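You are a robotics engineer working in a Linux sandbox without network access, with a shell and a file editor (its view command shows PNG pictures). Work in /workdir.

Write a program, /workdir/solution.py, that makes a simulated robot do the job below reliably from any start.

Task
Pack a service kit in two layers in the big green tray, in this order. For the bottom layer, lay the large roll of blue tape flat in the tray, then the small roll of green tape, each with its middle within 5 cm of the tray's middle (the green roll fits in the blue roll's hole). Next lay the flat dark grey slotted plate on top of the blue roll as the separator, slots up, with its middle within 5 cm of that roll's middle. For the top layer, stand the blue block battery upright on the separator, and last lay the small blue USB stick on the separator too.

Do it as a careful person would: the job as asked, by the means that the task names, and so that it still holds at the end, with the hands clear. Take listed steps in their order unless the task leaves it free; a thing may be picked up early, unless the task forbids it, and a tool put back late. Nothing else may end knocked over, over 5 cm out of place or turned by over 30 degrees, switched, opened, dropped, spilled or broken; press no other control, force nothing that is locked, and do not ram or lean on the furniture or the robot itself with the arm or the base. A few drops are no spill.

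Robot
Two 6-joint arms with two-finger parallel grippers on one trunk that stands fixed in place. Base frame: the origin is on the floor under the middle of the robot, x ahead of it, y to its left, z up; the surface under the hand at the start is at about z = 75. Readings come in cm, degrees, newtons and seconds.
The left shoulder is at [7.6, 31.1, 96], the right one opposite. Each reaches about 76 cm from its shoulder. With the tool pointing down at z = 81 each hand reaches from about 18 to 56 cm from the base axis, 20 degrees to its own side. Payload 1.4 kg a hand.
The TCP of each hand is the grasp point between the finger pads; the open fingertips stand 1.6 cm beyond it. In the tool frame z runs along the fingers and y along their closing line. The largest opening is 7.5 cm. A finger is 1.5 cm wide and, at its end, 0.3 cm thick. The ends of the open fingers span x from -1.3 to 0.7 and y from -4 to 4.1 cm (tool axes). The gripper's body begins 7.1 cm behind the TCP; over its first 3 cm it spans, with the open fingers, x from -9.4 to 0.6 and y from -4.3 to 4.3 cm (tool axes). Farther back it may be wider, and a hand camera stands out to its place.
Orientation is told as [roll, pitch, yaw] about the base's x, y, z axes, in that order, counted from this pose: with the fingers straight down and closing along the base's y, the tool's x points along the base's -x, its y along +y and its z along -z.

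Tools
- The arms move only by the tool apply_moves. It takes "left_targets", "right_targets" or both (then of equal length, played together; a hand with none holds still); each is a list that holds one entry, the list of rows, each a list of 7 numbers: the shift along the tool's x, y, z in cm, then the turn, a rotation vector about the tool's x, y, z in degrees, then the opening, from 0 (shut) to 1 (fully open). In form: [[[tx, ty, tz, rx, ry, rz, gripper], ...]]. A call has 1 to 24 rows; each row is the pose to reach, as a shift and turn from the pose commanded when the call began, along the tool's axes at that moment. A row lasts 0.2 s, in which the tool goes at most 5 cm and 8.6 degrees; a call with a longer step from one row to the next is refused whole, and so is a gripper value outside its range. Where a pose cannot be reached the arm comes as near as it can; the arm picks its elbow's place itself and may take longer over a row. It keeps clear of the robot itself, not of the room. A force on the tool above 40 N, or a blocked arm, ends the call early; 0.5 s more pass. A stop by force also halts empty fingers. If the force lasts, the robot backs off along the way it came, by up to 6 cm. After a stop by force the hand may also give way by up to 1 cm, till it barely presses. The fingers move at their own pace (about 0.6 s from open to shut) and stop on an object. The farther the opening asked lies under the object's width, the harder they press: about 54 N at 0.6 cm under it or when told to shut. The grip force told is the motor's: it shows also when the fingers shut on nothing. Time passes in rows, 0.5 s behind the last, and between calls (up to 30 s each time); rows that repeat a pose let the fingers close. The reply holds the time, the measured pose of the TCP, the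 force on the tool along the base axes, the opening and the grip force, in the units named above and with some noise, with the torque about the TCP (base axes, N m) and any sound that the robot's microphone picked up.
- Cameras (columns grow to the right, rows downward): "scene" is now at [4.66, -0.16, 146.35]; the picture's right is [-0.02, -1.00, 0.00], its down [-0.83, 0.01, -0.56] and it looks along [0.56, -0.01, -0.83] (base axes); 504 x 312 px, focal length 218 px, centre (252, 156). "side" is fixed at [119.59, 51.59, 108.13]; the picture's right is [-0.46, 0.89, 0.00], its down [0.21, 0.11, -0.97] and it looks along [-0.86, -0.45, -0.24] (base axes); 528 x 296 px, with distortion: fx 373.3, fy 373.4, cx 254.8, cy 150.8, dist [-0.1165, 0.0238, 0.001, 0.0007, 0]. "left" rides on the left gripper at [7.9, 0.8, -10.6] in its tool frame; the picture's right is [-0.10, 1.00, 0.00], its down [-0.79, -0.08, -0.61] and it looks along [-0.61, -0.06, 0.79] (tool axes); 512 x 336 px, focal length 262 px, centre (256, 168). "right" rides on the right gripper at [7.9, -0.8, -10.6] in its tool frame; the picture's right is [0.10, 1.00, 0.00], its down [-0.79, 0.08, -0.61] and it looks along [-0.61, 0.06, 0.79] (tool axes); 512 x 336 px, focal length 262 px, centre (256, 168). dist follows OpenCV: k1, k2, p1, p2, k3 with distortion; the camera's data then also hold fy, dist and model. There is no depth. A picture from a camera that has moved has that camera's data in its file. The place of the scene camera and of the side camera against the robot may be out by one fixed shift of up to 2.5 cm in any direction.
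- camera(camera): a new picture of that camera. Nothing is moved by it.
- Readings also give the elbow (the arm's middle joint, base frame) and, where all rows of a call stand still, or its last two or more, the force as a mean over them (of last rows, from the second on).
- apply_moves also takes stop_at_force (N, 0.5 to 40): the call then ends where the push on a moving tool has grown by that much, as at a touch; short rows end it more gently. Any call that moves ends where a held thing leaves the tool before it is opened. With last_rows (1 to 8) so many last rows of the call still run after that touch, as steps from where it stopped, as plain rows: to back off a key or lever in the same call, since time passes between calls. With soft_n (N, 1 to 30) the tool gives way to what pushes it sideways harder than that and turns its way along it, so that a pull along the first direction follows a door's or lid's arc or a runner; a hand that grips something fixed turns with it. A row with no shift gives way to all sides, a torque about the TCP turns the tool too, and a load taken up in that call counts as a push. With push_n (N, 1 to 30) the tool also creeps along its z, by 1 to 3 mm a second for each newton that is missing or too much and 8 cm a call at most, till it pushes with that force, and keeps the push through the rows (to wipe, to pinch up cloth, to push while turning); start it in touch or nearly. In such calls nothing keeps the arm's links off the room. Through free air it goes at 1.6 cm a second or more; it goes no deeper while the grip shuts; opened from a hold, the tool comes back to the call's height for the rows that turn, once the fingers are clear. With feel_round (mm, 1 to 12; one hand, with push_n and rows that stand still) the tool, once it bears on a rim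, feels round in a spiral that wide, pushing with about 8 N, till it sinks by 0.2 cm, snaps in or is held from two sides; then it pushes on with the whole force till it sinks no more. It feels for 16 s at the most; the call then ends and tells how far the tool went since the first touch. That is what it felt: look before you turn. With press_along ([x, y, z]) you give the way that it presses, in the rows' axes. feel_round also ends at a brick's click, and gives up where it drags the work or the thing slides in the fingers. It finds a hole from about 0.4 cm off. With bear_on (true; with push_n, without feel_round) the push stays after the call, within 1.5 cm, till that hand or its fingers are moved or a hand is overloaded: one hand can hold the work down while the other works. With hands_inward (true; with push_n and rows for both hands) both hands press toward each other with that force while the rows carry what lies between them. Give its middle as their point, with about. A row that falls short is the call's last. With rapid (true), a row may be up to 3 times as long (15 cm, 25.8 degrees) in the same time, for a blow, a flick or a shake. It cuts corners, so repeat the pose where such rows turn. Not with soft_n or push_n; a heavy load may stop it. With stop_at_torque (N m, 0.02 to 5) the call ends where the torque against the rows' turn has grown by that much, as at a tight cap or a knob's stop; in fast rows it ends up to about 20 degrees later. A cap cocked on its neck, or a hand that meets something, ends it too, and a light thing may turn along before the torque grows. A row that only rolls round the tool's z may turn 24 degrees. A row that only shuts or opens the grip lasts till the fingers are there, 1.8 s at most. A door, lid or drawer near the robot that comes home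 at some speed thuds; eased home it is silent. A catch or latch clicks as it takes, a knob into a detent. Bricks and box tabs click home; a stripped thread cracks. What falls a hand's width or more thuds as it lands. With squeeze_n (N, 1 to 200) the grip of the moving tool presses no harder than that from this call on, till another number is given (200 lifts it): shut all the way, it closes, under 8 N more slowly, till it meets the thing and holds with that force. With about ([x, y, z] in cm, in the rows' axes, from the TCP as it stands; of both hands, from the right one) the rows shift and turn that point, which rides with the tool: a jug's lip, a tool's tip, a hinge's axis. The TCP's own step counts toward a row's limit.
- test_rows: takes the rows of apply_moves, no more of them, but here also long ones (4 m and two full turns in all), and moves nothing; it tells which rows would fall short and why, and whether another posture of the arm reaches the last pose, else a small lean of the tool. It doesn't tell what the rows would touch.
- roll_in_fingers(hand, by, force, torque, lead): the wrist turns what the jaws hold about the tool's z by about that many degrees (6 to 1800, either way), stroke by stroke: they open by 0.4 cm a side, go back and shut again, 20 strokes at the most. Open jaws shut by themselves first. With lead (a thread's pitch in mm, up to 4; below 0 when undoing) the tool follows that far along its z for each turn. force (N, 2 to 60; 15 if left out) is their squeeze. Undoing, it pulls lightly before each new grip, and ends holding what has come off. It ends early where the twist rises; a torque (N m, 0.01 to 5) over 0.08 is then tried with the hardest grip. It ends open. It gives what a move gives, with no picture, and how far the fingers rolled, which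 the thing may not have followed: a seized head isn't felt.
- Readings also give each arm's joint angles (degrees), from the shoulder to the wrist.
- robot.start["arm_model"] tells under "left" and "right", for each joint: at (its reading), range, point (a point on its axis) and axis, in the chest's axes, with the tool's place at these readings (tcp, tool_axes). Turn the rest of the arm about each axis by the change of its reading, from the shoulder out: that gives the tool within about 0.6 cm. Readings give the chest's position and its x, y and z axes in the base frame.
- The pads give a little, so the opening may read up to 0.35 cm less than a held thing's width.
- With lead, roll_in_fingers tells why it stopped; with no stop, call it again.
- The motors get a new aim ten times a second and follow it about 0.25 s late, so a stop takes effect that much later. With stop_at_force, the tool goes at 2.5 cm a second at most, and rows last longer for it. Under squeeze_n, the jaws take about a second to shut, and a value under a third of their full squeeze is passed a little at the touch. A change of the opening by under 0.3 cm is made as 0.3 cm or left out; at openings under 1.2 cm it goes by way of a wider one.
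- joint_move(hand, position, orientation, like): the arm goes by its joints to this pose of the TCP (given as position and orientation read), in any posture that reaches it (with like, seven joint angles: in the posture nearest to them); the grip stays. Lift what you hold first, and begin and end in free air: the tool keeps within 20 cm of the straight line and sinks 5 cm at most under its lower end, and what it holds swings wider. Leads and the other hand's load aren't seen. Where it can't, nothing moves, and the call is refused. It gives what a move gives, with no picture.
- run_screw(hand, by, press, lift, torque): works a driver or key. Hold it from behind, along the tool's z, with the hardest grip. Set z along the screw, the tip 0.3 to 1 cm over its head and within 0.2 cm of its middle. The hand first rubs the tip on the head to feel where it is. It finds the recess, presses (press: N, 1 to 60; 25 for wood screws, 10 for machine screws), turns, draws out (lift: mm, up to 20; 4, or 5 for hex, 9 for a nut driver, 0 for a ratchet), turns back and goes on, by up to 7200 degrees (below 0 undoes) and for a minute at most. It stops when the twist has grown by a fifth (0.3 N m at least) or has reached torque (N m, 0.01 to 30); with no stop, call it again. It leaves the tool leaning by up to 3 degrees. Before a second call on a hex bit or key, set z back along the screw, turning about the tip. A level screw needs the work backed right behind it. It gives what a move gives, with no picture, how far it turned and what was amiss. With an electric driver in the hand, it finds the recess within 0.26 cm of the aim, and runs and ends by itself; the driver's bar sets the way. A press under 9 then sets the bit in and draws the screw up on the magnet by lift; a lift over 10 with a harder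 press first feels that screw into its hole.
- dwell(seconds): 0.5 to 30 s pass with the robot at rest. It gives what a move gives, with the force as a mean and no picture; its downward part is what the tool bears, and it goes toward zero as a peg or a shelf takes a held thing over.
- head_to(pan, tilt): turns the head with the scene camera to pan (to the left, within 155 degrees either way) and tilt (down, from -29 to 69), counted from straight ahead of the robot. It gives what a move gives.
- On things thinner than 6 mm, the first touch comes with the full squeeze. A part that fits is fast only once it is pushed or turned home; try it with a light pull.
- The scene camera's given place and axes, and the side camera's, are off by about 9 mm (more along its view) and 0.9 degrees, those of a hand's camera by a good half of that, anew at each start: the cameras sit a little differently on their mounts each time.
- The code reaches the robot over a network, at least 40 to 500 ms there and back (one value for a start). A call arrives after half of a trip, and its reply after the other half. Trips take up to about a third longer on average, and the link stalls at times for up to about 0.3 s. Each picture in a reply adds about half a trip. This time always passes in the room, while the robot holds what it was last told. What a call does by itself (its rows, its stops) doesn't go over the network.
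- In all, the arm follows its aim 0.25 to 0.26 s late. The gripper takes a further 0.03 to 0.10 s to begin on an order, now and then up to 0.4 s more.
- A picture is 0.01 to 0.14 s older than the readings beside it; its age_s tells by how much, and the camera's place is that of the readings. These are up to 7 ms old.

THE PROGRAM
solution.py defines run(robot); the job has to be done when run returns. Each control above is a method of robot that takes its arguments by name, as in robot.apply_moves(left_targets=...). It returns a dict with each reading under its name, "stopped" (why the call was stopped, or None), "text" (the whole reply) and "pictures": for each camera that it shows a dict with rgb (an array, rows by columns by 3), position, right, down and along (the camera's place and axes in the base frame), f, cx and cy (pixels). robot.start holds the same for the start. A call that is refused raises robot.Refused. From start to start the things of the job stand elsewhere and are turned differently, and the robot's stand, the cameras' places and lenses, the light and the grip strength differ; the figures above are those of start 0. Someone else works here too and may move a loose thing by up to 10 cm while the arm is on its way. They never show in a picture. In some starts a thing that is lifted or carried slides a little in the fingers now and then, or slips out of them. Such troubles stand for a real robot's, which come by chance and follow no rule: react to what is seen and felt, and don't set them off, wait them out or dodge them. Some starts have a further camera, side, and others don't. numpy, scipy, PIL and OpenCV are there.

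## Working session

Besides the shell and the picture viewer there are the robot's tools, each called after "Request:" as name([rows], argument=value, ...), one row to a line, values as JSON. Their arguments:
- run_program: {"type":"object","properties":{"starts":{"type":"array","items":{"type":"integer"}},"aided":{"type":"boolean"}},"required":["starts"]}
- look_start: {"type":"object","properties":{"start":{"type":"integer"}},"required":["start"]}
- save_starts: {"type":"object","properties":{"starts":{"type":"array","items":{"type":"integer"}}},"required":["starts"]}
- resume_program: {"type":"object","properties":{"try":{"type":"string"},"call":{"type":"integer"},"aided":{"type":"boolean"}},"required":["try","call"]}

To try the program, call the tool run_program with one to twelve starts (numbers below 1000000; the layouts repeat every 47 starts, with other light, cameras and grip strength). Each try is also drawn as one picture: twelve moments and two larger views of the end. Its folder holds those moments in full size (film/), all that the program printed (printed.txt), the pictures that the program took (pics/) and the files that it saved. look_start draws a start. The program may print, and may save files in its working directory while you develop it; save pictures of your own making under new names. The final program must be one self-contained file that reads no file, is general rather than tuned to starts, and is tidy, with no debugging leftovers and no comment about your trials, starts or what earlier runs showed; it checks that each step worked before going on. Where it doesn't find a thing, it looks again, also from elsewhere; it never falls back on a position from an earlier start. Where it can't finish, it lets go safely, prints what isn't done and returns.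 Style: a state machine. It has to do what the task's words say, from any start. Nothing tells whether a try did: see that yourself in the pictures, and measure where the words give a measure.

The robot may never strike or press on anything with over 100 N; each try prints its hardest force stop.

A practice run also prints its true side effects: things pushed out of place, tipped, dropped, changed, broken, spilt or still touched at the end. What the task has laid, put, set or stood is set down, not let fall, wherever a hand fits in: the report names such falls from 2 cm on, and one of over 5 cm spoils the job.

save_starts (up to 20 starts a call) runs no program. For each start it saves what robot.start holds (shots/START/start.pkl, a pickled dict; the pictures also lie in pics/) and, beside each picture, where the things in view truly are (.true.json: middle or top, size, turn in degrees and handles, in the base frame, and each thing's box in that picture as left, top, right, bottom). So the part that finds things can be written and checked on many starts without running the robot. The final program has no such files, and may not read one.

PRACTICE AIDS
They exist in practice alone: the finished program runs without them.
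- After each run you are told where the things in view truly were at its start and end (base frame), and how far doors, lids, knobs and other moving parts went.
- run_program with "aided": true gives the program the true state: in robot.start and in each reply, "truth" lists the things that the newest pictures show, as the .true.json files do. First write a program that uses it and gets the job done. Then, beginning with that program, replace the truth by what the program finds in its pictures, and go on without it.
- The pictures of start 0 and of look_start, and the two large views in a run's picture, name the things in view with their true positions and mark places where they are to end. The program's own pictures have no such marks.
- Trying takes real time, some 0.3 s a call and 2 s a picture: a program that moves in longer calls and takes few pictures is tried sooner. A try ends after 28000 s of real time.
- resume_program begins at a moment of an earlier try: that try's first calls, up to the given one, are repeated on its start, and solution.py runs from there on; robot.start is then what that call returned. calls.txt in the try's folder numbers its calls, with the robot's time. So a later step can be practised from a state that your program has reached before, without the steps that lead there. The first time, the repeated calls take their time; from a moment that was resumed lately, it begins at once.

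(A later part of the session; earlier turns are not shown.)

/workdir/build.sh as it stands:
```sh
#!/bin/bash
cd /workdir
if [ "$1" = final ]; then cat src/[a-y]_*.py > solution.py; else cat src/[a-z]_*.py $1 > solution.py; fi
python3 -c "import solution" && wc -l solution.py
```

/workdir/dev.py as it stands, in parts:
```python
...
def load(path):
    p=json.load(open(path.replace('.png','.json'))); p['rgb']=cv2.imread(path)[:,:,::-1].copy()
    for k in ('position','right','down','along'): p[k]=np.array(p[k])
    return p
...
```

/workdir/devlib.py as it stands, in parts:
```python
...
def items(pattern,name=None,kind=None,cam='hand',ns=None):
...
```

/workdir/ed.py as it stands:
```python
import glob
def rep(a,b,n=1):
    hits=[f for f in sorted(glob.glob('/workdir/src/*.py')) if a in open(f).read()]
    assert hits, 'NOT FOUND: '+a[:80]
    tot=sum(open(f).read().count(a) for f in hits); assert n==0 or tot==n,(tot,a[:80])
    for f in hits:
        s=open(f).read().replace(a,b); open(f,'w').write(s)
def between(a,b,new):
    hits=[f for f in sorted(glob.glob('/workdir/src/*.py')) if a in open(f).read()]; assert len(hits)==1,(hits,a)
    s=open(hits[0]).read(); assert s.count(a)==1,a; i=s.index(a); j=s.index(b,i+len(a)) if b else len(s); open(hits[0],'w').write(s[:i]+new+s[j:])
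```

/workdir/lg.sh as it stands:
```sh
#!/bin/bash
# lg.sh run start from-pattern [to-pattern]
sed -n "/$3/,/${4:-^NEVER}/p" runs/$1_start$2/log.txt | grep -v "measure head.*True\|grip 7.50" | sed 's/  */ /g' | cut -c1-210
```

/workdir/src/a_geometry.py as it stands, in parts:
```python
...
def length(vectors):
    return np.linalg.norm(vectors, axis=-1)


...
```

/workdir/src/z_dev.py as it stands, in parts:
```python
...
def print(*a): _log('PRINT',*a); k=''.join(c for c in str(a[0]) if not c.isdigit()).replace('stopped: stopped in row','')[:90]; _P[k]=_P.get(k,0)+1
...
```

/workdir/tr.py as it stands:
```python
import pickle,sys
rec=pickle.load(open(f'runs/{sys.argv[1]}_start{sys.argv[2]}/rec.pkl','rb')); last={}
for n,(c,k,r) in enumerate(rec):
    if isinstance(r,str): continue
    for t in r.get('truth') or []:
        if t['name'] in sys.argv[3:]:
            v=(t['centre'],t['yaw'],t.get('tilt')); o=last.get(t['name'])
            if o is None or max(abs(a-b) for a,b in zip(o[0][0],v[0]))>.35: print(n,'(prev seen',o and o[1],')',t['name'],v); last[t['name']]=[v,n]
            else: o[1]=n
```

View /workdir/v/a.png

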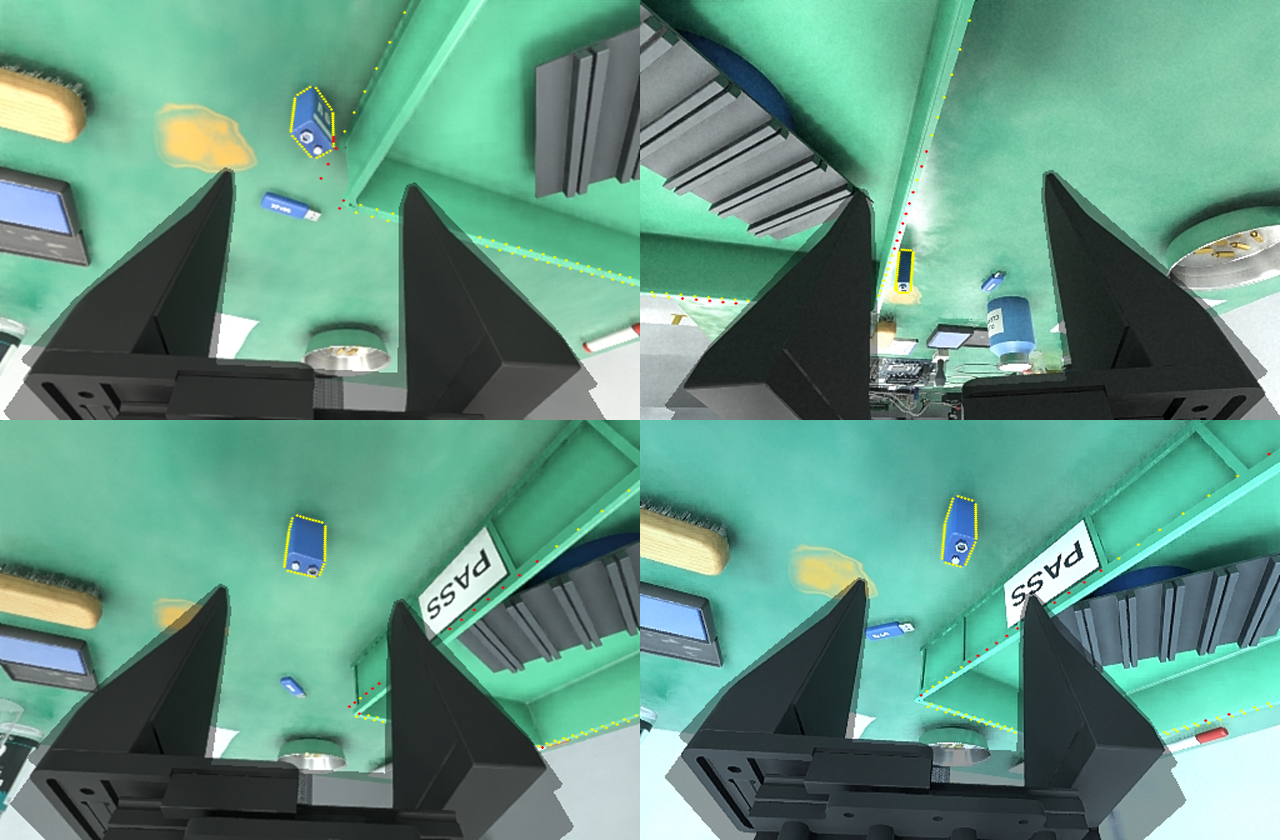

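```bash
cd /workdir && python3 - <<'E'
from ed import *
between("    sure = (room - 0.05","    wrist = abs(",'''    least, sure = room.min(1), (room - 0.05 * length(outline)).min(1)
    cramped = np.maximum(1.7 - sure, 0) ** 2 + 8 * np.maximum(0.4 - sure, 0)
    cramped += np.where(least > -0.4, 30 * np.maximum(0.25 - least, 0), np.inf)
''')
E
./build.sh && python3 t14.py 4 23 && (python3 t14.py 3 $(seq 0 17) > v/o1.txt & python3 t14.py 3 $(seq 18 35) > v/o2.txt; wait; cat v/o1.txt v/o2.txt | awk '$4>2.8')
```

```text
1643 solution.py
23 0.1s/2.6s MOVE 19.0 w1.8 sk24 lean 50 q[ 35. 112.  20.] room 0.5 clut 5 TUG 23.5 [4.8 2.7] lean 50 q[69. 71. 74.] room 0.4 clut 0
6 0.5s/9.0s MOVE 8.8 w2.6 sk12 lean 10 q[46. 93. 18.] room 0.3 clut 0 TUG 8.8 [-0.  -5.5] lean 15 q[41. 79. 14.] room 0.8 clut 0
8 0.2s/0.0s MOVE 3.5 w1.7 sk12 lean 45 q[ 95.  51. -53.] room 2.6 clut 0 
19 0.1s/0.0s MOVE 3.9 w1.7 sk0 lean 50 q[107. 103.  11.] room 4.0 clut 1 
30 0.3s/0.0s MOVE 3.0 w2.6 sk12 lean 25 q[ 67.  67. -68.] room 1.5 clut 0 
33 0.4s/7.7s MOVE 4.7 w1.7 sk0 lean 35 q[ 89.  66. -40.] room 0.6 clut 0 TUG 6.3 [-4.8 -2.8] lean 25 q[71. 76. -1.] room 1.6 clut 0
```

Request:
run_program(starts=[70,117,164,211,53,100,113,75], aided=true)

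```text
start 70: the program ran to its end; ended at 585 s after 325 calls; force stops 0; side effects: none; picture: runs/016_start70/film.png
truly, at the start (base frame, cm): masking tape middle [56.6, 38.5, 76.2], turned 90.0 degrees; pass crate top [47.0, 10.0, 75.4], turned -90.0 degrees; insulating tape middle [41.7, 49.9, 75.9], turned -111.0 degrees; memory tray middle [43.8, -27.5, 75.5], turned 94.0 degrees; block battery middle [54.6, -16.6, 77.4], turned -146.0 degrees; usb stick middle [68.1, -6.8, 75.4], turned 150.0 degrees; pass tray middle [47.0, 10.0, 78.5], turned -90.0 degrees
truly, at the end (base frame, cm): masking tape middle [45.3, 8.3, 76.6], turned 45.0 degrees; pass crate top [46.5, 9.9, 75.4], turned -91.0 degrees; insulating tape middle [45.3, 8.8, 76.3], turned -170.0 degrees; memory tray middle [45.5, 8.3, 78.4], turned 30.0 degrees; block battery middle [46.0, 10.8, 81.3], turned -150.0 degrees; usb stick middle [69.5, -4.5, 75.4], turned 170.0 degrees; pass tray middle [46.5, 9.9, 78.5], turned -91.0 degrees
7x USB stick, tug: the right arm: it does not follow its aim | 6x USB stick, survey: the right arm: it does not follow its aim | 1x USB stick, tug: the right hand is held up | 1x Not done: the USB stick is not packed.

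start 117: the program ran to its end; ended at 412 s after 246 calls; force stops 0; side effects: none; picture: runs/016_start117/film.png
truly, at the start (base frame, cm): masking tape middle [56.6, 38.5, 76.2], turned 90.0 degrees; pass crate top [47.0, 10.0, 75.4], turned -90.0 degrees; insulating tape middle [41.7, 49.9, 75.9], turned -111.0 degrees; memory tray middle [43.8, -27.5, 75.5], turned 94.0 degrees; block battery middle [54.6, -16.6, 77.4], turned -146.0 degrees; usb stick middle [68.1, -6.8, 75.4], turned 150.0 degrees; pass tray middle [47.0, 10.0, 78.5], turned -90.0 degrees
truly, at the end (base frame, cm): masking tape middle [44.8, 7.1, 76.6], turned 59.0 degrees; pass crate top [46.5, 8.8, 75.4], turned -91.0 degrees; insulating tape middle [44.9, 7.5, 76.3], turned -173.0 degrees; memory tray middle [45.1, 6.9, 78.4], turned -152.0 degrees; block battery middle [45.6, 9.2, 81.3], turned -152.0 degrees; usb stick middle [48.6, 4.4, 79.4], turned -105.0 degrees
1x USB stick, verify: it is not seen to lie as it should

start 164: the program ran to its end; ended at 359 s after 230 calls; force stops 0; side effects: none; picture: runs/016_start164/film.png
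truly, at the start (base frame, cm): masking tape middle [56.6, 38.5, 76.2], turned 90.0 degrees; pass crate top [47.0, 10.0, 75.4], turned -90.0 degrees; insulating tape middle [41.7, 49.9, 75.9], turned -111.0 degrees; memory tray middle [43.8, -27.5, 75.5], turned 94.0 degrees; block battery middle [54.6, -16.6, 77.4], turned -146.0 degrees; usb stick middle [68.1, -6.8, 75.4], turned 150.0 degrees; pass tray middle [47.0, 10.0, 78.5], turned -90.0 degrees
truly, at the end (base frame, cm): masking tape middle [45.3, 8.0, 76.6], turned 45.0 degrees; pass crate top [46.9, 9.9, 75.4], turned -90.0 degrees; insulating tape middle [45.4, 8.4, 76.3], turned -171.0 degrees; memory tray middle [45.4, 7.4, 78.4], turned -151.0 degrees; block battery middle [47.4, 10.6, 81.3], turned -151.0 degrees; usb stick middle [43.4, 5.4, 79.4], turned -115.0 degrees; pass tray middle [46.9, 9.9, 78.5], turned -90.0 degrees
truly, parts that move: parts scale tare button slides from 0 (shut) to 2 (open) mm: -0 at the start, -0 to -0 on the way, -0 at the end
1x blue roll, grasp: it is no longer where it was

start 211: the program ran to its end; ended at 400 s after 258 calls; force stops 0; side effects: none; picture: runs/016_start211/film.png
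truly, at the start (base frame, cm): masking tape middle [56.6, 38.5, 76.2], turned 90.0 degrees; pass crate top [47.0, 10.0, 75.4], turned -90.0 degrees; insulating tape middle [41.7, 49.9, 75.9], turned -111.0 degrees; memory tray middle [43.8, -27.5, 75.5], turned 94.0 degrees; block battery middle [54.6, -16.6, 77.4], turned -146.0 degrees; usb stick middle [68.1, -6.8, 75.4], turned 150.0 degrees; pass tray middle [47.0, 10.0, 78.5], turned -90.0 degrees; bench brush middle [65.0, -33.0, 76.7], turned -90.0 degrees
truly, at the end (base frame, cm): masking tape middle [45.2, 7.9, 76.6], turned 45.0 degrees; pass crate top [46.8, 9.9, 75.4], turned -91.0 degrees; insulating tape middle [45.3, 8.2, 76.3], turned -174.0 degrees; memory tray middle [45.3, 7.5, 78.4], turned 29.0 degrees; block battery middle [46.3, 10.3, 81.3], turned -150.0 degrees; usb stick middle [43.8, 5.4, 79.4], turned -61.0 degrees; pass tray middle [46.8, 9.9, 78.5], turned -91.0 degrees

start 53: the program ran to its end; ended at 434 s after 282 calls; force stops 0; side effects: none; picture: runs/016_start53/film.png
truly, at the start (base frame, cm): masking tape middle [56.3, 32.7, 76.2], turned -84.0 degrees; pass crate top [37.0, 5.0, 75.4], turned -90.0 degrees; insulating tape middle [35.0, 31.2, 75.9], turned 114.0 degrees; memory tray middle [38.6, -32.2, 75.5], turned -130.0 degrees; block battery middle [54.6, -12.8, 77.4], turned 103.0 degrees; usb stick middle [67.9, -16.3, 75.4], turned 87.0 degrees; pass tray middle [37.0, 5.0, 78.5], turned -90.0 degrees; bench brush middle [55.0, -38.0, 76.7], turned -90.0 degrees
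truly, at the end (base frame, cm): masking tape middle [37.2, 4.9, 76.6], turned -95.0 degrees; pass crate top [37.0, 5.0, 75.4], turned -90.0 degrees; insulating tape middle [36.9, 4.8, 76.3], turned 72.0 degrees; memory tray middle [37.5, 4.3, 78.4], turned -136.0 degrees; block battery middle [38.5, 7.8, 81.3], turned 139.0 degrees; usb stick middle [36.0, 3.9, 79.4], turned 88.0 degrees; bench brush middle [55.0, -38.0, 76.7], turned -90.0 degrees; lot book middle [55.5, -52.0, 75.3], turned -90.0 degrees
truly, parts that move: parts scale tare button slides from 0 (shut) to 2 (open) mm: -0 at the start, -0 to -0 on the way, -0 at the end
1x blue roll, grasp: it is no longer where it was

start 100: the program ran to its end; ended at 488 s after 281 calls; force stops 0; side effects: none; picture: runs/016_start100/film.png
truly, at the start (base frame, cm): masking tape middle [56.3, 32.7, 76.2], turned -84.0 degrees; pass crate top [37.0, 5.0, 75.4], turned -90.0 degrees; insulating tape middle [35.0, 31.2, 75.9], turned 114.0 degrees; memory tray middle [38.6, -32.2, 75.5], turned -130.0 degrees; block battery middle [54.6, -12.8, 77.4], turned 103.0 degrees; usb stick middle [67.9, -16.3, 75.4], turned 87.0 degrees; pass tray middle [37.0, 5.0, 78.5], turned -90.0 degrees; bench brush middle [55.0, -38.0, 76.7], turned -90.0 degrees
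truly, at the end (base frame, cm): masking tape middle [37.9, 7.1, 76.6], turned -126.0 degrees; pass crate top [37.0, 5.0, 75.4], turned -90.0 degrees; insulating tape middle [37.5, 6.9, 76.3], turned 77.0 degrees; memory tray middle [38.1, 6.8, 78.4], turned -142.0 degrees; block battery middle [38.2, 9.3, 81.3], turned 129.0 degrees; usb stick middle [37.9, 3.4, 79.4], turned 104.0 degrees; bench brush middle [55.0, -38.0, 76.7], turned -90.0 degrees; lot book middle [55.5, -52.0, 75.3], turned -90.0 degrees
truly, parts that move: parts scale tare button slides from 0 (shut) to 2 (open) mm: -0 at the start, -0 to -0 on the way, -0 at the end

start 113: the program ran to its end; ended at 526 s after 356 calls; force stops 0; side effects: none; picture: runs/016_start113/film.png
truly, at the start (base frame, cm): masking tape middle [56.5, 42.2, 76.2], turned -84.0 degrees; pass crate top [57.2, 10.0, 75.4], turned -12.0 degrees; insulating tape middle [39.1, 46.5, 75.9], turned -36.0 degrees; memory tray middle [41.1, -31.3, 75.5], turned 132.0 degrees; block battery middle [54.7, -12.5, 77.4], turned -174.0 degrees; usb stick middle [71.3, -13.5, 75.4], turned 134.0 degrees; pass tray middle [57.2, 10.0, 78.5], turned -12.0 degrees; bench brush middle [65.0, -33.0, 76.7], turned -90.0 degrees
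truly, at the end (base frame, cm): masking tape middle [55.5, 8.3, 76.6], turned -111.0 degrees; pass crate top [57.2, 10.0, 75.4], turned -12.0 degrees; insulating tape middle [55.7, 8.7, 76.3], turned -79.0 degrees; memory tray middle [55.2, 7.9, 78.4], turned -130.0 degrees; block battery middle [55.7, 11.3, 81.3], turned -125.0 degrees; usb stick middle [53.4, 6.3, 79.4], turned -175.0 degrees
truly, parts that move: parts scale tare button slides from 0 (shut) to 2 (open) mm: -0 at the start, -0 to -0 on the way, -0 at the end
1x green roll, grasp: it is no longer where it was

start 75: the program ran to its end; ended at 303 s after 220 calls; force stops 0; side effects: none; picture: runs/016_start75/film.png
truly, at the start (base frame, cm): masking tape middle [57.6, 29.5, 76.2], turned 27.0 degrees; pass crate top [46.3, -4.2, 75.4], turned 1.0 degrees; insulating tape middle [36.6, 31.5, 75.9], turned 27.0 degrees; memory tray middle [40.8, -44.8, 75.5], turned -136.0 degrees; block battery middle [53.8, -23.1, 77.4], turned -117.0 degrees; usb stick middle [62.2, -24.4, 75.4], turned 37.0 degrees; pass tray middle [46.3, -4.2, 78.5], turned 1.0 degrees; bench brush middle [60.0, -43.0, 76.7], turned -90.0 degrees
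truly, at the end (base frame, cm): masking tape middle [46.8, -4.3, 76.6], turned -1.0 degrees; pass crate top [46.3, -4.2, 75.4], turned 1.0 degrees; insulating tape middle [47.0, -3.9, 76.3], turned -32.0 degrees; memory tray middle [46.3, -4.8, 78.4], turned -148.0 degrees; block battery middle [48.0, -1.7, 81.3], turned -149.0 degrees; usb stick middle [45.1, -6.8, 79.4], turned -34.0 degrees; bench brush middle [60.0, -43.0, 76.7], turned -90.0 degrees; lot book middle [60.5, -57.0, 75.3], turned -90.0 degrees
truly, parts that move: parts scale tare button slides from 0 (shut) to 2 (open) mm: -0 at the start, -0 to -0 on the way, -0 at the end
```

```bash
cd /workdir; ./lg.sh 016 70 "PLAN USB" | grep -v "INSPECT\|green tray\|RECOVER\|SURVEY" | head -40; for s in 117 164 211; do echo; ./lg.sh 016 $s "PLAN USB" "CARRY" | grep -v "INSPECT\|green tray\|RECOVER\|SURVEY" | head -40; python3 tr.py 016 $s 'pass tray'; done;  python3 tr.py 016 70 'pass tray'
```

```text
[189] PLAN USB stick
[189] tug cost 26.22 [65.97 -9.22 76.35] [4.76 2.75 0. ] lean 55.00 [ 9.86 68.92 71.32 -11.06 68.75 75.97]
[189] TUG USB stick
[193] confirm USB stick True none [68.26 -7.08 75.45] yaw 150 tilt 0 ERR [ 0.16 -0.28 0.05] yaw 0 truetilt 0
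[197] settle [0.01 0.01 0.09]
[204] touch [ 1.05 0.13 0.33 -0.05 0.17 -0.01]
[213] measure hand USB stick True 1.00/1.0/0.94/0 [69.7 -4.55 75.45] yaw 170 tilt 0 ERR [ 0.2 -0.05 0.05] yaw 0 truetilt 0
[213] PLAN USB stick
[213] tug cost 29.90 [64.66 -5.12 76.35] [5.5 0. 0. ] lean 55.00 [ 26.91 64.85 76.27 -14.59 93.45 -55.95]
[213] TUG USB stick
[217] confirm USB stick True 1.00/0.7/0.63/1 [69.24 -4.59 75.45] yaw 170 tilt 0 ERR [-0.26 -0.09 0.05] yaw 0 truetilt 0
[218] PRINT USB stick, tug: the right arm: it does not follow its aim
[219] PRINT USB stick, survey: the right arm: it does not follow its aim
[227] measure hand USB stick True 1.00/1.0/0.95/0 [69.46 -4.64 75.45] yaw 173 tilt 0 ERR [-0.04 -0.14 0.05] yaw 3 truetilt 0
[227] PLAN USB stick
[227] tug cost 31.20 [69.4 -7.48 76.35] [0. 5.5 0. ] lean 55.00 [ 15.63 72.63 57.49 2.17 60.57 -81.53]
[227] TUG USB stick
[231] confirm USB stick True 1.00/1.0/0.99/0 [69.63 -4.38 75.45] yaw 172 tilt 0 ERR [0.13 0.12 0.05] yaw 2 truetilt 0
[236] PRINT USB stick, tug: the right hand is held up
[244] measure hand USB stick True 1.00/1.0/0.92/0 [69.56 -4.63 75.45] yaw 170 tilt 0 ERR [ 0.06 -0.13 0.05] yaw 0 truetilt 0
[244] PLAN USB stick
[244] tug cost 31.60 [64.52 -5.19 76.35] [5.5 0. 0. ] lean 55.00 [ 26.95 64.39 76.93 -14.8 93.69 -55.78]
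[244] TUG USB stick
[248] confirm USB stick True 1.00/0.7/0.62/0 [69.17 -4.63 75.45] yaw 170 tilt 0 ERR [-0.33 -0.13 0.05] yaw 0 truetilt 0
[249] PRINT USB stick, tug: the right arm: it does not follow its aim
[250] PRINT USB stick, survey: the right arm: it does not follow its aim
[258] measure hand USB stick True 1.00/1.0/0.93/0 [69.38 -4.5 75.45] yaw 171 tilt 0 ERR [-0.12 -0. 0.05] yaw 1 truetilt 0
[258] PLAN USB stick
[258] tug cost 31.04 [64.27 -4.76 76.35] [5.5 0. 0. ] lean 55.00 [ 22.6 63.07 84.91 -20.7 102.53 100.38]
[258] TUG USB stick
[263] confirm USB stick True none [69.38 -4.5 75.45] yaw 171 tilt 0 ERR [-0.12 -0. 0.05] yaw 1 truetilt 0
[264] PRINT USB stick, tug: the right arm: it does not follow its aim
[265] PRINT USB stick, survey: the right arm: it does not follow its aim
[273] measure hand USB stick True 1.00/1.0/0.93/0 [69.65 -4.25 75.45] yaw 171 tilt 0 ERR [0.15 0.25 0.05] yaw 1 truetilt 0
[273] PLAN USB stick
[273] tug cost 29.46 [69.29 -6.79 76.45] [0. 5.5 0. ] lean 50.00 [ 23.9 72.9 59.02 -0.51 91.13 -87.57]
[273] TUG USB stick
[277] confirm USB stick True 1.00/1.0/0.85/1 [69.56 -4.41 75.45] yaw 171 tilt 0 ERR [0.06 0.09 0.05] yaw 1 truetilt 0
[278] PRINT USB stick, tug: the right arm: it does not follow its aim
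[279] PRINT USB stick, survey: the right arm: it does not follow its aim

[189] PLAN USB stick
[189] plan right cost 20.87 lean 50.00 w 1.76 open 6.57 skew 24.00 q [ 23.19 81.1 32.55 21.34 110.57 20.23] [ 32.42 51.42 81.74 6.68 58.04 -29.38] place [ 2.01 -3.99 0.95]
[189] GRASP USB stick
[193] confirm USB stick True none [68.02 -6.88 75.45] yaw 151 tilt 0 ERR [-0.08 -0.08 0.05] yaw 1 truetilt 0
[194] settle [-0.11 -0.04 -0.27]
[195] settle [ 0.03 -0.06 0.13]
[198] touch [ 0.06 -0.16 -0.03 0.03 0.05 0.08]
[199] grip 0.00 1.69
[199] CARRY USB stick
0 (prev seen None ) pass tray ([47.0, 10.0, 78.5], -90.0, 0)
227 (prev seen 226 ) pass tray ([46.5, 8.8, 78.5], -91.0, 0)

[194] PLAN USB stick
[194] plan right cost 13.73 lean 50.00 w 1.76 open 6.57 skew 24.00 q [ 23.35 81.48 31.76 21.94 110.93 20.87] [ 36.97 42.48 99.37 -3.81 61.61 -24.7 ] place [-2.99 -0.49 0.95]
[194] GRASP USB stick
[198] confirm USB stick True none [67.92 -6.73 75.45] yaw 151 tilt 0 ERR [-0.18 0.07 0.05] yaw 1 truetilt 0
[199] settle [ 0.01 -0.08 -0.18]
[200] settle [-0.09 0.01 -0.06]
[205] touch [ 0.34 -0.75 -0.11 0.13 0.05 0.13]
[206] grip 0.00 1.68
[206] CARRY USB stick
0 (prev seen None ) pass tray ([47.0, 10.0, 78.5], -90.0, 0)

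[212] PLAN USB stick
[212] plan right cost 21.88 lean 50.00 w 1.76 open 6.57 skew 24.00 q [ 23.35 81.1 32.52 21.16 111.37 21.23] [ 33.05 64.47 51.81 60.57 39.59 -83.14] place [2.5 0.7 0.95]
[212] GRASP USB stick
[216] confirm USB stick True none [68.07 -6.86 75.45] yaw 150 tilt 0 ERR [-0.03 -0.06 0.05] yaw 0 truetilt 0
[217] settle [-0.01 -0.07 -0.1 ]
[218] settle [-0.13 -0.02 -0.22]
[224] touch [-0.08 -0.41 -0.37 0.08 -0.02 -0.03]
[225] grip 0.00 1.69
[225] CARRY USB stick
0 (prev seen None ) pass tray ([47.0, 10.0, 78.5], -90.0, 0)
0 (prev seen None ) pass tray ([47.0, 10.0, 78.5], -90.0, 0)
308 (prev seen 307 ) pass tray ([46.6, 9.9, 78.5], -91.0, 0)
```

```bash
cd /workdir && ./lg.sh 016 117 "CARRY USB" | head -30; python3 - <<'E'
import pickle,numpy as np
np.set_printoptions(precision=1,suppress=True,linewidth=200)
rec=pickle.load(open('runs/016_start117/rec.pkl','rb'))
for n in range(199,236):
    c=rec[n]; r=c[2]
    if 'right_position' in r: print(n,c[0],[len(v[0]) for k,v in c[1].items() if 'targets' in k],r['right_position'],r['right_orientation'],r['right_wrist_force'],[(t['centre'],t['yaw']) for t in r.get('truth') or [] if t['name']=='pass tray'])
E
```

```text
[199] CARRY USB stick
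[202] SET_DOWN USB stick
[204] heldfit 1.00/0.2/0.76/0 d [-1.98 0.54 -0.05 0.12 0.45 0.22] [49.92 5.94 83.12] yaw -106 tilt 2 ERR [0.12 0.54 0.22] yaw -1 truetilt 0
[204] measure hand slotted plate True 0.99/0.5/0.48/0 [45.54 8.16 78.4 ] yaw 29 tilt 0 ERR [0.24 0.26 0. ] yaw -180 truetilt 0
[209] settle [ 0.08 -0.06 0.05]
[211] heldfit 1.00/0.3/0.78/0 d [-2.35 0.5 -0.04 0.15 0.35 0.07] [49.32 6.06 80.54] yaw -106 tilt 2 ERR [0.52 0.66 0.24] yaw -1 truetilt 3
[211] measure hand slotted plate True 0.96/0.7/0.58/1 [45.81 8.02 78.4 ] yaw 29 tilt 0 ERR [ 0.51 0.12 -0. ] yaw 180 truetilt 0
[216] settle [-0.04 -0.35 -0.1 ]
[225] touch [ 1.17 -1.33 0.81 0. 0.3 0.41]
[226] grip 3.27 3.28
[227] VERIFY USB stick
[232] measure hand slotted plate True 0.98/0.7/0.71/1 [45.28 6.93 78.4 ] yaw 28 tilt 0 ERR [0.18 0.03 0. ] yaw -180 truetilt 0
[232] measure hand battery True 1.00/1.0/0.96/0 [45.89 9.39 81.22] yaw 28 tilt 3 ERR [ 0.29 0.19 -0.08] yaw -180 truetilt 0
[232] measure hand USB stick True 1.00/1.0/0.89/0 [49.57 5.13 78.35] yaw -103 tilt 0 ERR [ 0.97 0.73 -1.05] yaw 2 truetilt 0
[232] PRINT USB stick, verify: it is not seen to lie as it should
[232] RECOVER USB stick
[232] SURVEY USB stick
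[234] measure head blue roll False none None
[234] measure head green roll False none None
[234] INSPECT slotted plate
[237] measure hand slotted plate True 0.97/0.9/0.81/0 [45.15 6.97 78.4 ] yaw 29 tilt 0 ERR [0.05 0.07 0. ] yaw -179 truetilt 0
[237] SURVEY slotted plate
[239] INSPECT USB stick
[243] measure hand USB stick True 1.00/1.0/0.85/0 [48.68 5.03 79.35] yaw -105 tilt 0 ERR [ 0.08 0.63 -0.05] yaw 0 truetilt 0
[243] SURVEY USB stick
[246] FINISH USB stick
[246] cal [ 0. -0.04 -0.16 -3.09 0.46 1.58 -0.17]
[246] cal [-0.03 0.07 -0.01 -1.42 0.97 -0.67 -0.01]
[246] final green tray [46.39 8.51 78.5 ] yaw 88 tilt 0 ERR [-0.11 -0.29 0. ] yaw 179 truetilt 0
[246] final blue roll [44.88 6.93 76.65] yaw -32 tilt 0 ERR [ 0.08 -0.17 0.05] yaw -91 truetilt 0
199 apply_moves [4] [69.09, -7.89, 76.3] [0.9, -48.8, -6.2] [-1.7, -1.3, 1.9] [([47.0, 10.0, 78.5], -90.0)]
200 apply_moves [11] [67.43, -8.5, 86.34] [0.3, -48.1, -5.5] [3.7, 2.0, -1.5] [([46.8, 9.9, 78.5], -91.0)]
201 apply_moves [18] [49.82, 5.96, 86.9] [3.9, -48.4, 71.2] [4.0, 2.0, -1.3] [([46.8, 9.9, 78.5], -91.0)]
202 apply_moves [5] [49.99, 6.15, 83.95] [2.6, -49.4, 72.3] [1.9, 0.7, 1.4] [([46.8, 9.9, 78.5], -91.0)]
203 dwell [] [49.98, 6.15, 83.92] [2.6, -49.4, 72.3] [0.2, 0.6, 1.7] [([46.8, 9.9, 78.5], -91.0)]
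205 apply_moves [6] [49.17, 5.95, 81.36] [2.4, -52.0, 73.2] [-0.6, -0.5, 1.0] [([46.8, 9.9, 78.5], -91.0)]
206 apply_moves [2] [49.14, 5.94, 81.27] [3.2, -51.9, 72.1] [-6.8, -3.0, 2.4] [([46.8, 9.9, 78.5], -91.0)]
207 apply_moves [2] [49.14, 5.93, 81.3] [3.4, -52.0, 72.1] [-4.1, -2.0, 1.0] [([46.8, 9.9, 78.5], -91.0)]
208 apply_moves [2] [49.15, 5.92, 81.3] [3.5, -51.9, 72.0] [-5.5, -1.6, 1.4] [([46.8, 9.9, 78.5], -91.0)]
209 apply_moves [2] [49.19, 5.91, 81.3] [3.6, -51.8, 71.9] [-0.7, 0.5, 0.2] [([46.8, 9.9, 78.5], -91.0)]
210 dwell [] [49.2, 5.9, 81.27] [3.6, -51.8, 71.8] [-4.3, -1.6, 0.7] [([46.8, 9.9, 78.5], -91.0)]
212 apply_moves [4] [49.55, 5.85, 81.04] [2.6, -54.9, 72.4] [2.4, 2.9, 0.4] [([46.8, 9.9, 78.5], -91.0)]
213 apply_moves [2] [49.41, 5.82, 80.87] [2.7, -55.5, 72.5] [3.4, 4.7, -0.5] [([46.8, 9.9, 78.5], -91.0)]
214 apply_moves [2] [49.45, 5.78, 80.87] [2.5, -55.5, 72.6] [5.2, 6.0, -1.0] [([46.8, 9.9, 78.5], -91.0)]
215 apply_moves [2] [49.42, 5.75, 80.84] [2.6, -55.4, 72.7] [1.9, 5.5, -0.4] [([46.8, 9.9, 78.5], -91.0)]
216 apply_moves [2] [49.31, 5.65, 80.76] [3.0, -55.0, 72.5] [-0.4, 4.0, -2.5] [([46.8, 9.8, 78.5], -91.0)]
217 apply_moves [1] [49.31, 5.65, 80.75] [3.0, -55.0, 72.4] [1.3, 5.2, -0.2] [([46.8, 9.8, 78.5], -91.0)]
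218 apply_moves [1] [49.31, 5.65, 80.74] [3.0, -55.0, 72.4] [1.7, 4.6, 0.2] [([46.8, 9.8, 78.5], -91.0)]
219 apply_moves [1] [49.31, 5.63, 80.74] [3.0, -55.0, 72.4] [2.5, 5.7, 0.5] [([46.8, 9.8, 78.5], -91.0)]
220 apply_moves [1] [49.31, 5.63, 80.72] [3.0, -55.0, 72.4] [2.9, 5.8, 2.0] [([46.8, 9.8, 78.5], -91.0)]
221 apply_moves [1] [49.33, 5.64, 80.66] [2.7, -55.3, 72.6] [2.7, 6.8, 2.4] [([46.8, 9.8, 78.5], -91.0)]
222 apply_moves [1] [49.33, 5.63, 80.62] [2.6, -55.4, 72.7] [1.6, 4.9, 2.7] [([46.8, 9.8, 78.5], -91.0)]
223 apply_moves [1] [49.3, 5.61, 80.58] [2.5, -55.5, 72.8] [2.3, 7.5, 2.3] [([46.8, 9.8, 78.5], -91.0)]
224 apply_moves [1] [49.27, 5.62, 80.48] [2.1, -55.8, 73.2] [1.8, 5.8, 4.9] [([46.8, 9.8, 78.5], -91.0)]
225 apply_moves [1] [49.27, 5.6, 80.46] [2.0, -55.9, 73.3] [1.1, 6.5, 3.5] [([46.8, 9.8, 78.5], -91.0)]
226 apply_moves [4] [49.28, 5.58, 80.4] [1.7, -56.2, 73.5] [1.5, 5.7, 2.6] [([46.8, 9.8, 78.5], -91.0)]
227 apply_moves [7] [48.37, 4.65, 81.16] [5.8, -53.6, 70.0] [2.7, 5.8, -2.9] [([46.5, 8.8, 78.5], -91.0)]
228 apply_moves [7] [47.98, 4.7, 86.52] [7.5, -52.9, 69.0] [-0.7, 0.4, -2.5] [([46.5, 8.8, 78.5], -91.0)]
229 apply_moves [12] [43.28, 1.12, 92.44] [1.8, -19.4, 38.9] [-5.1, -4.0, -1.8] [([46.5, 8.8, 78.5], -91.0)]
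230 apply_moves [4] [43.3, 1.1, 92.45] [1.9, -19.4, 38.8] [0.9, 0.7, 0.9] [([46.5, 8.8, 78.5], -91.0)]
231 dwell [] [43.3, 1.1, 92.45] [1.9, -19.4, 38.8] [0.1, 1.1, -0.1] [([46.5, 8.8, 78.5], -91.0)]
233 apply_moves [23] [26.53, -42.02, 99.96] [1.0, 1.1, -25.6] [3.7, -0.6, 1.4] []
235 apply_moves [22] [41.01, -4.21, 98.0] [1.6, -14.6, 71.8] [-0.8, -0.2, 0.4] [([46.5, 8.8, 78.5], -91.0)]
```

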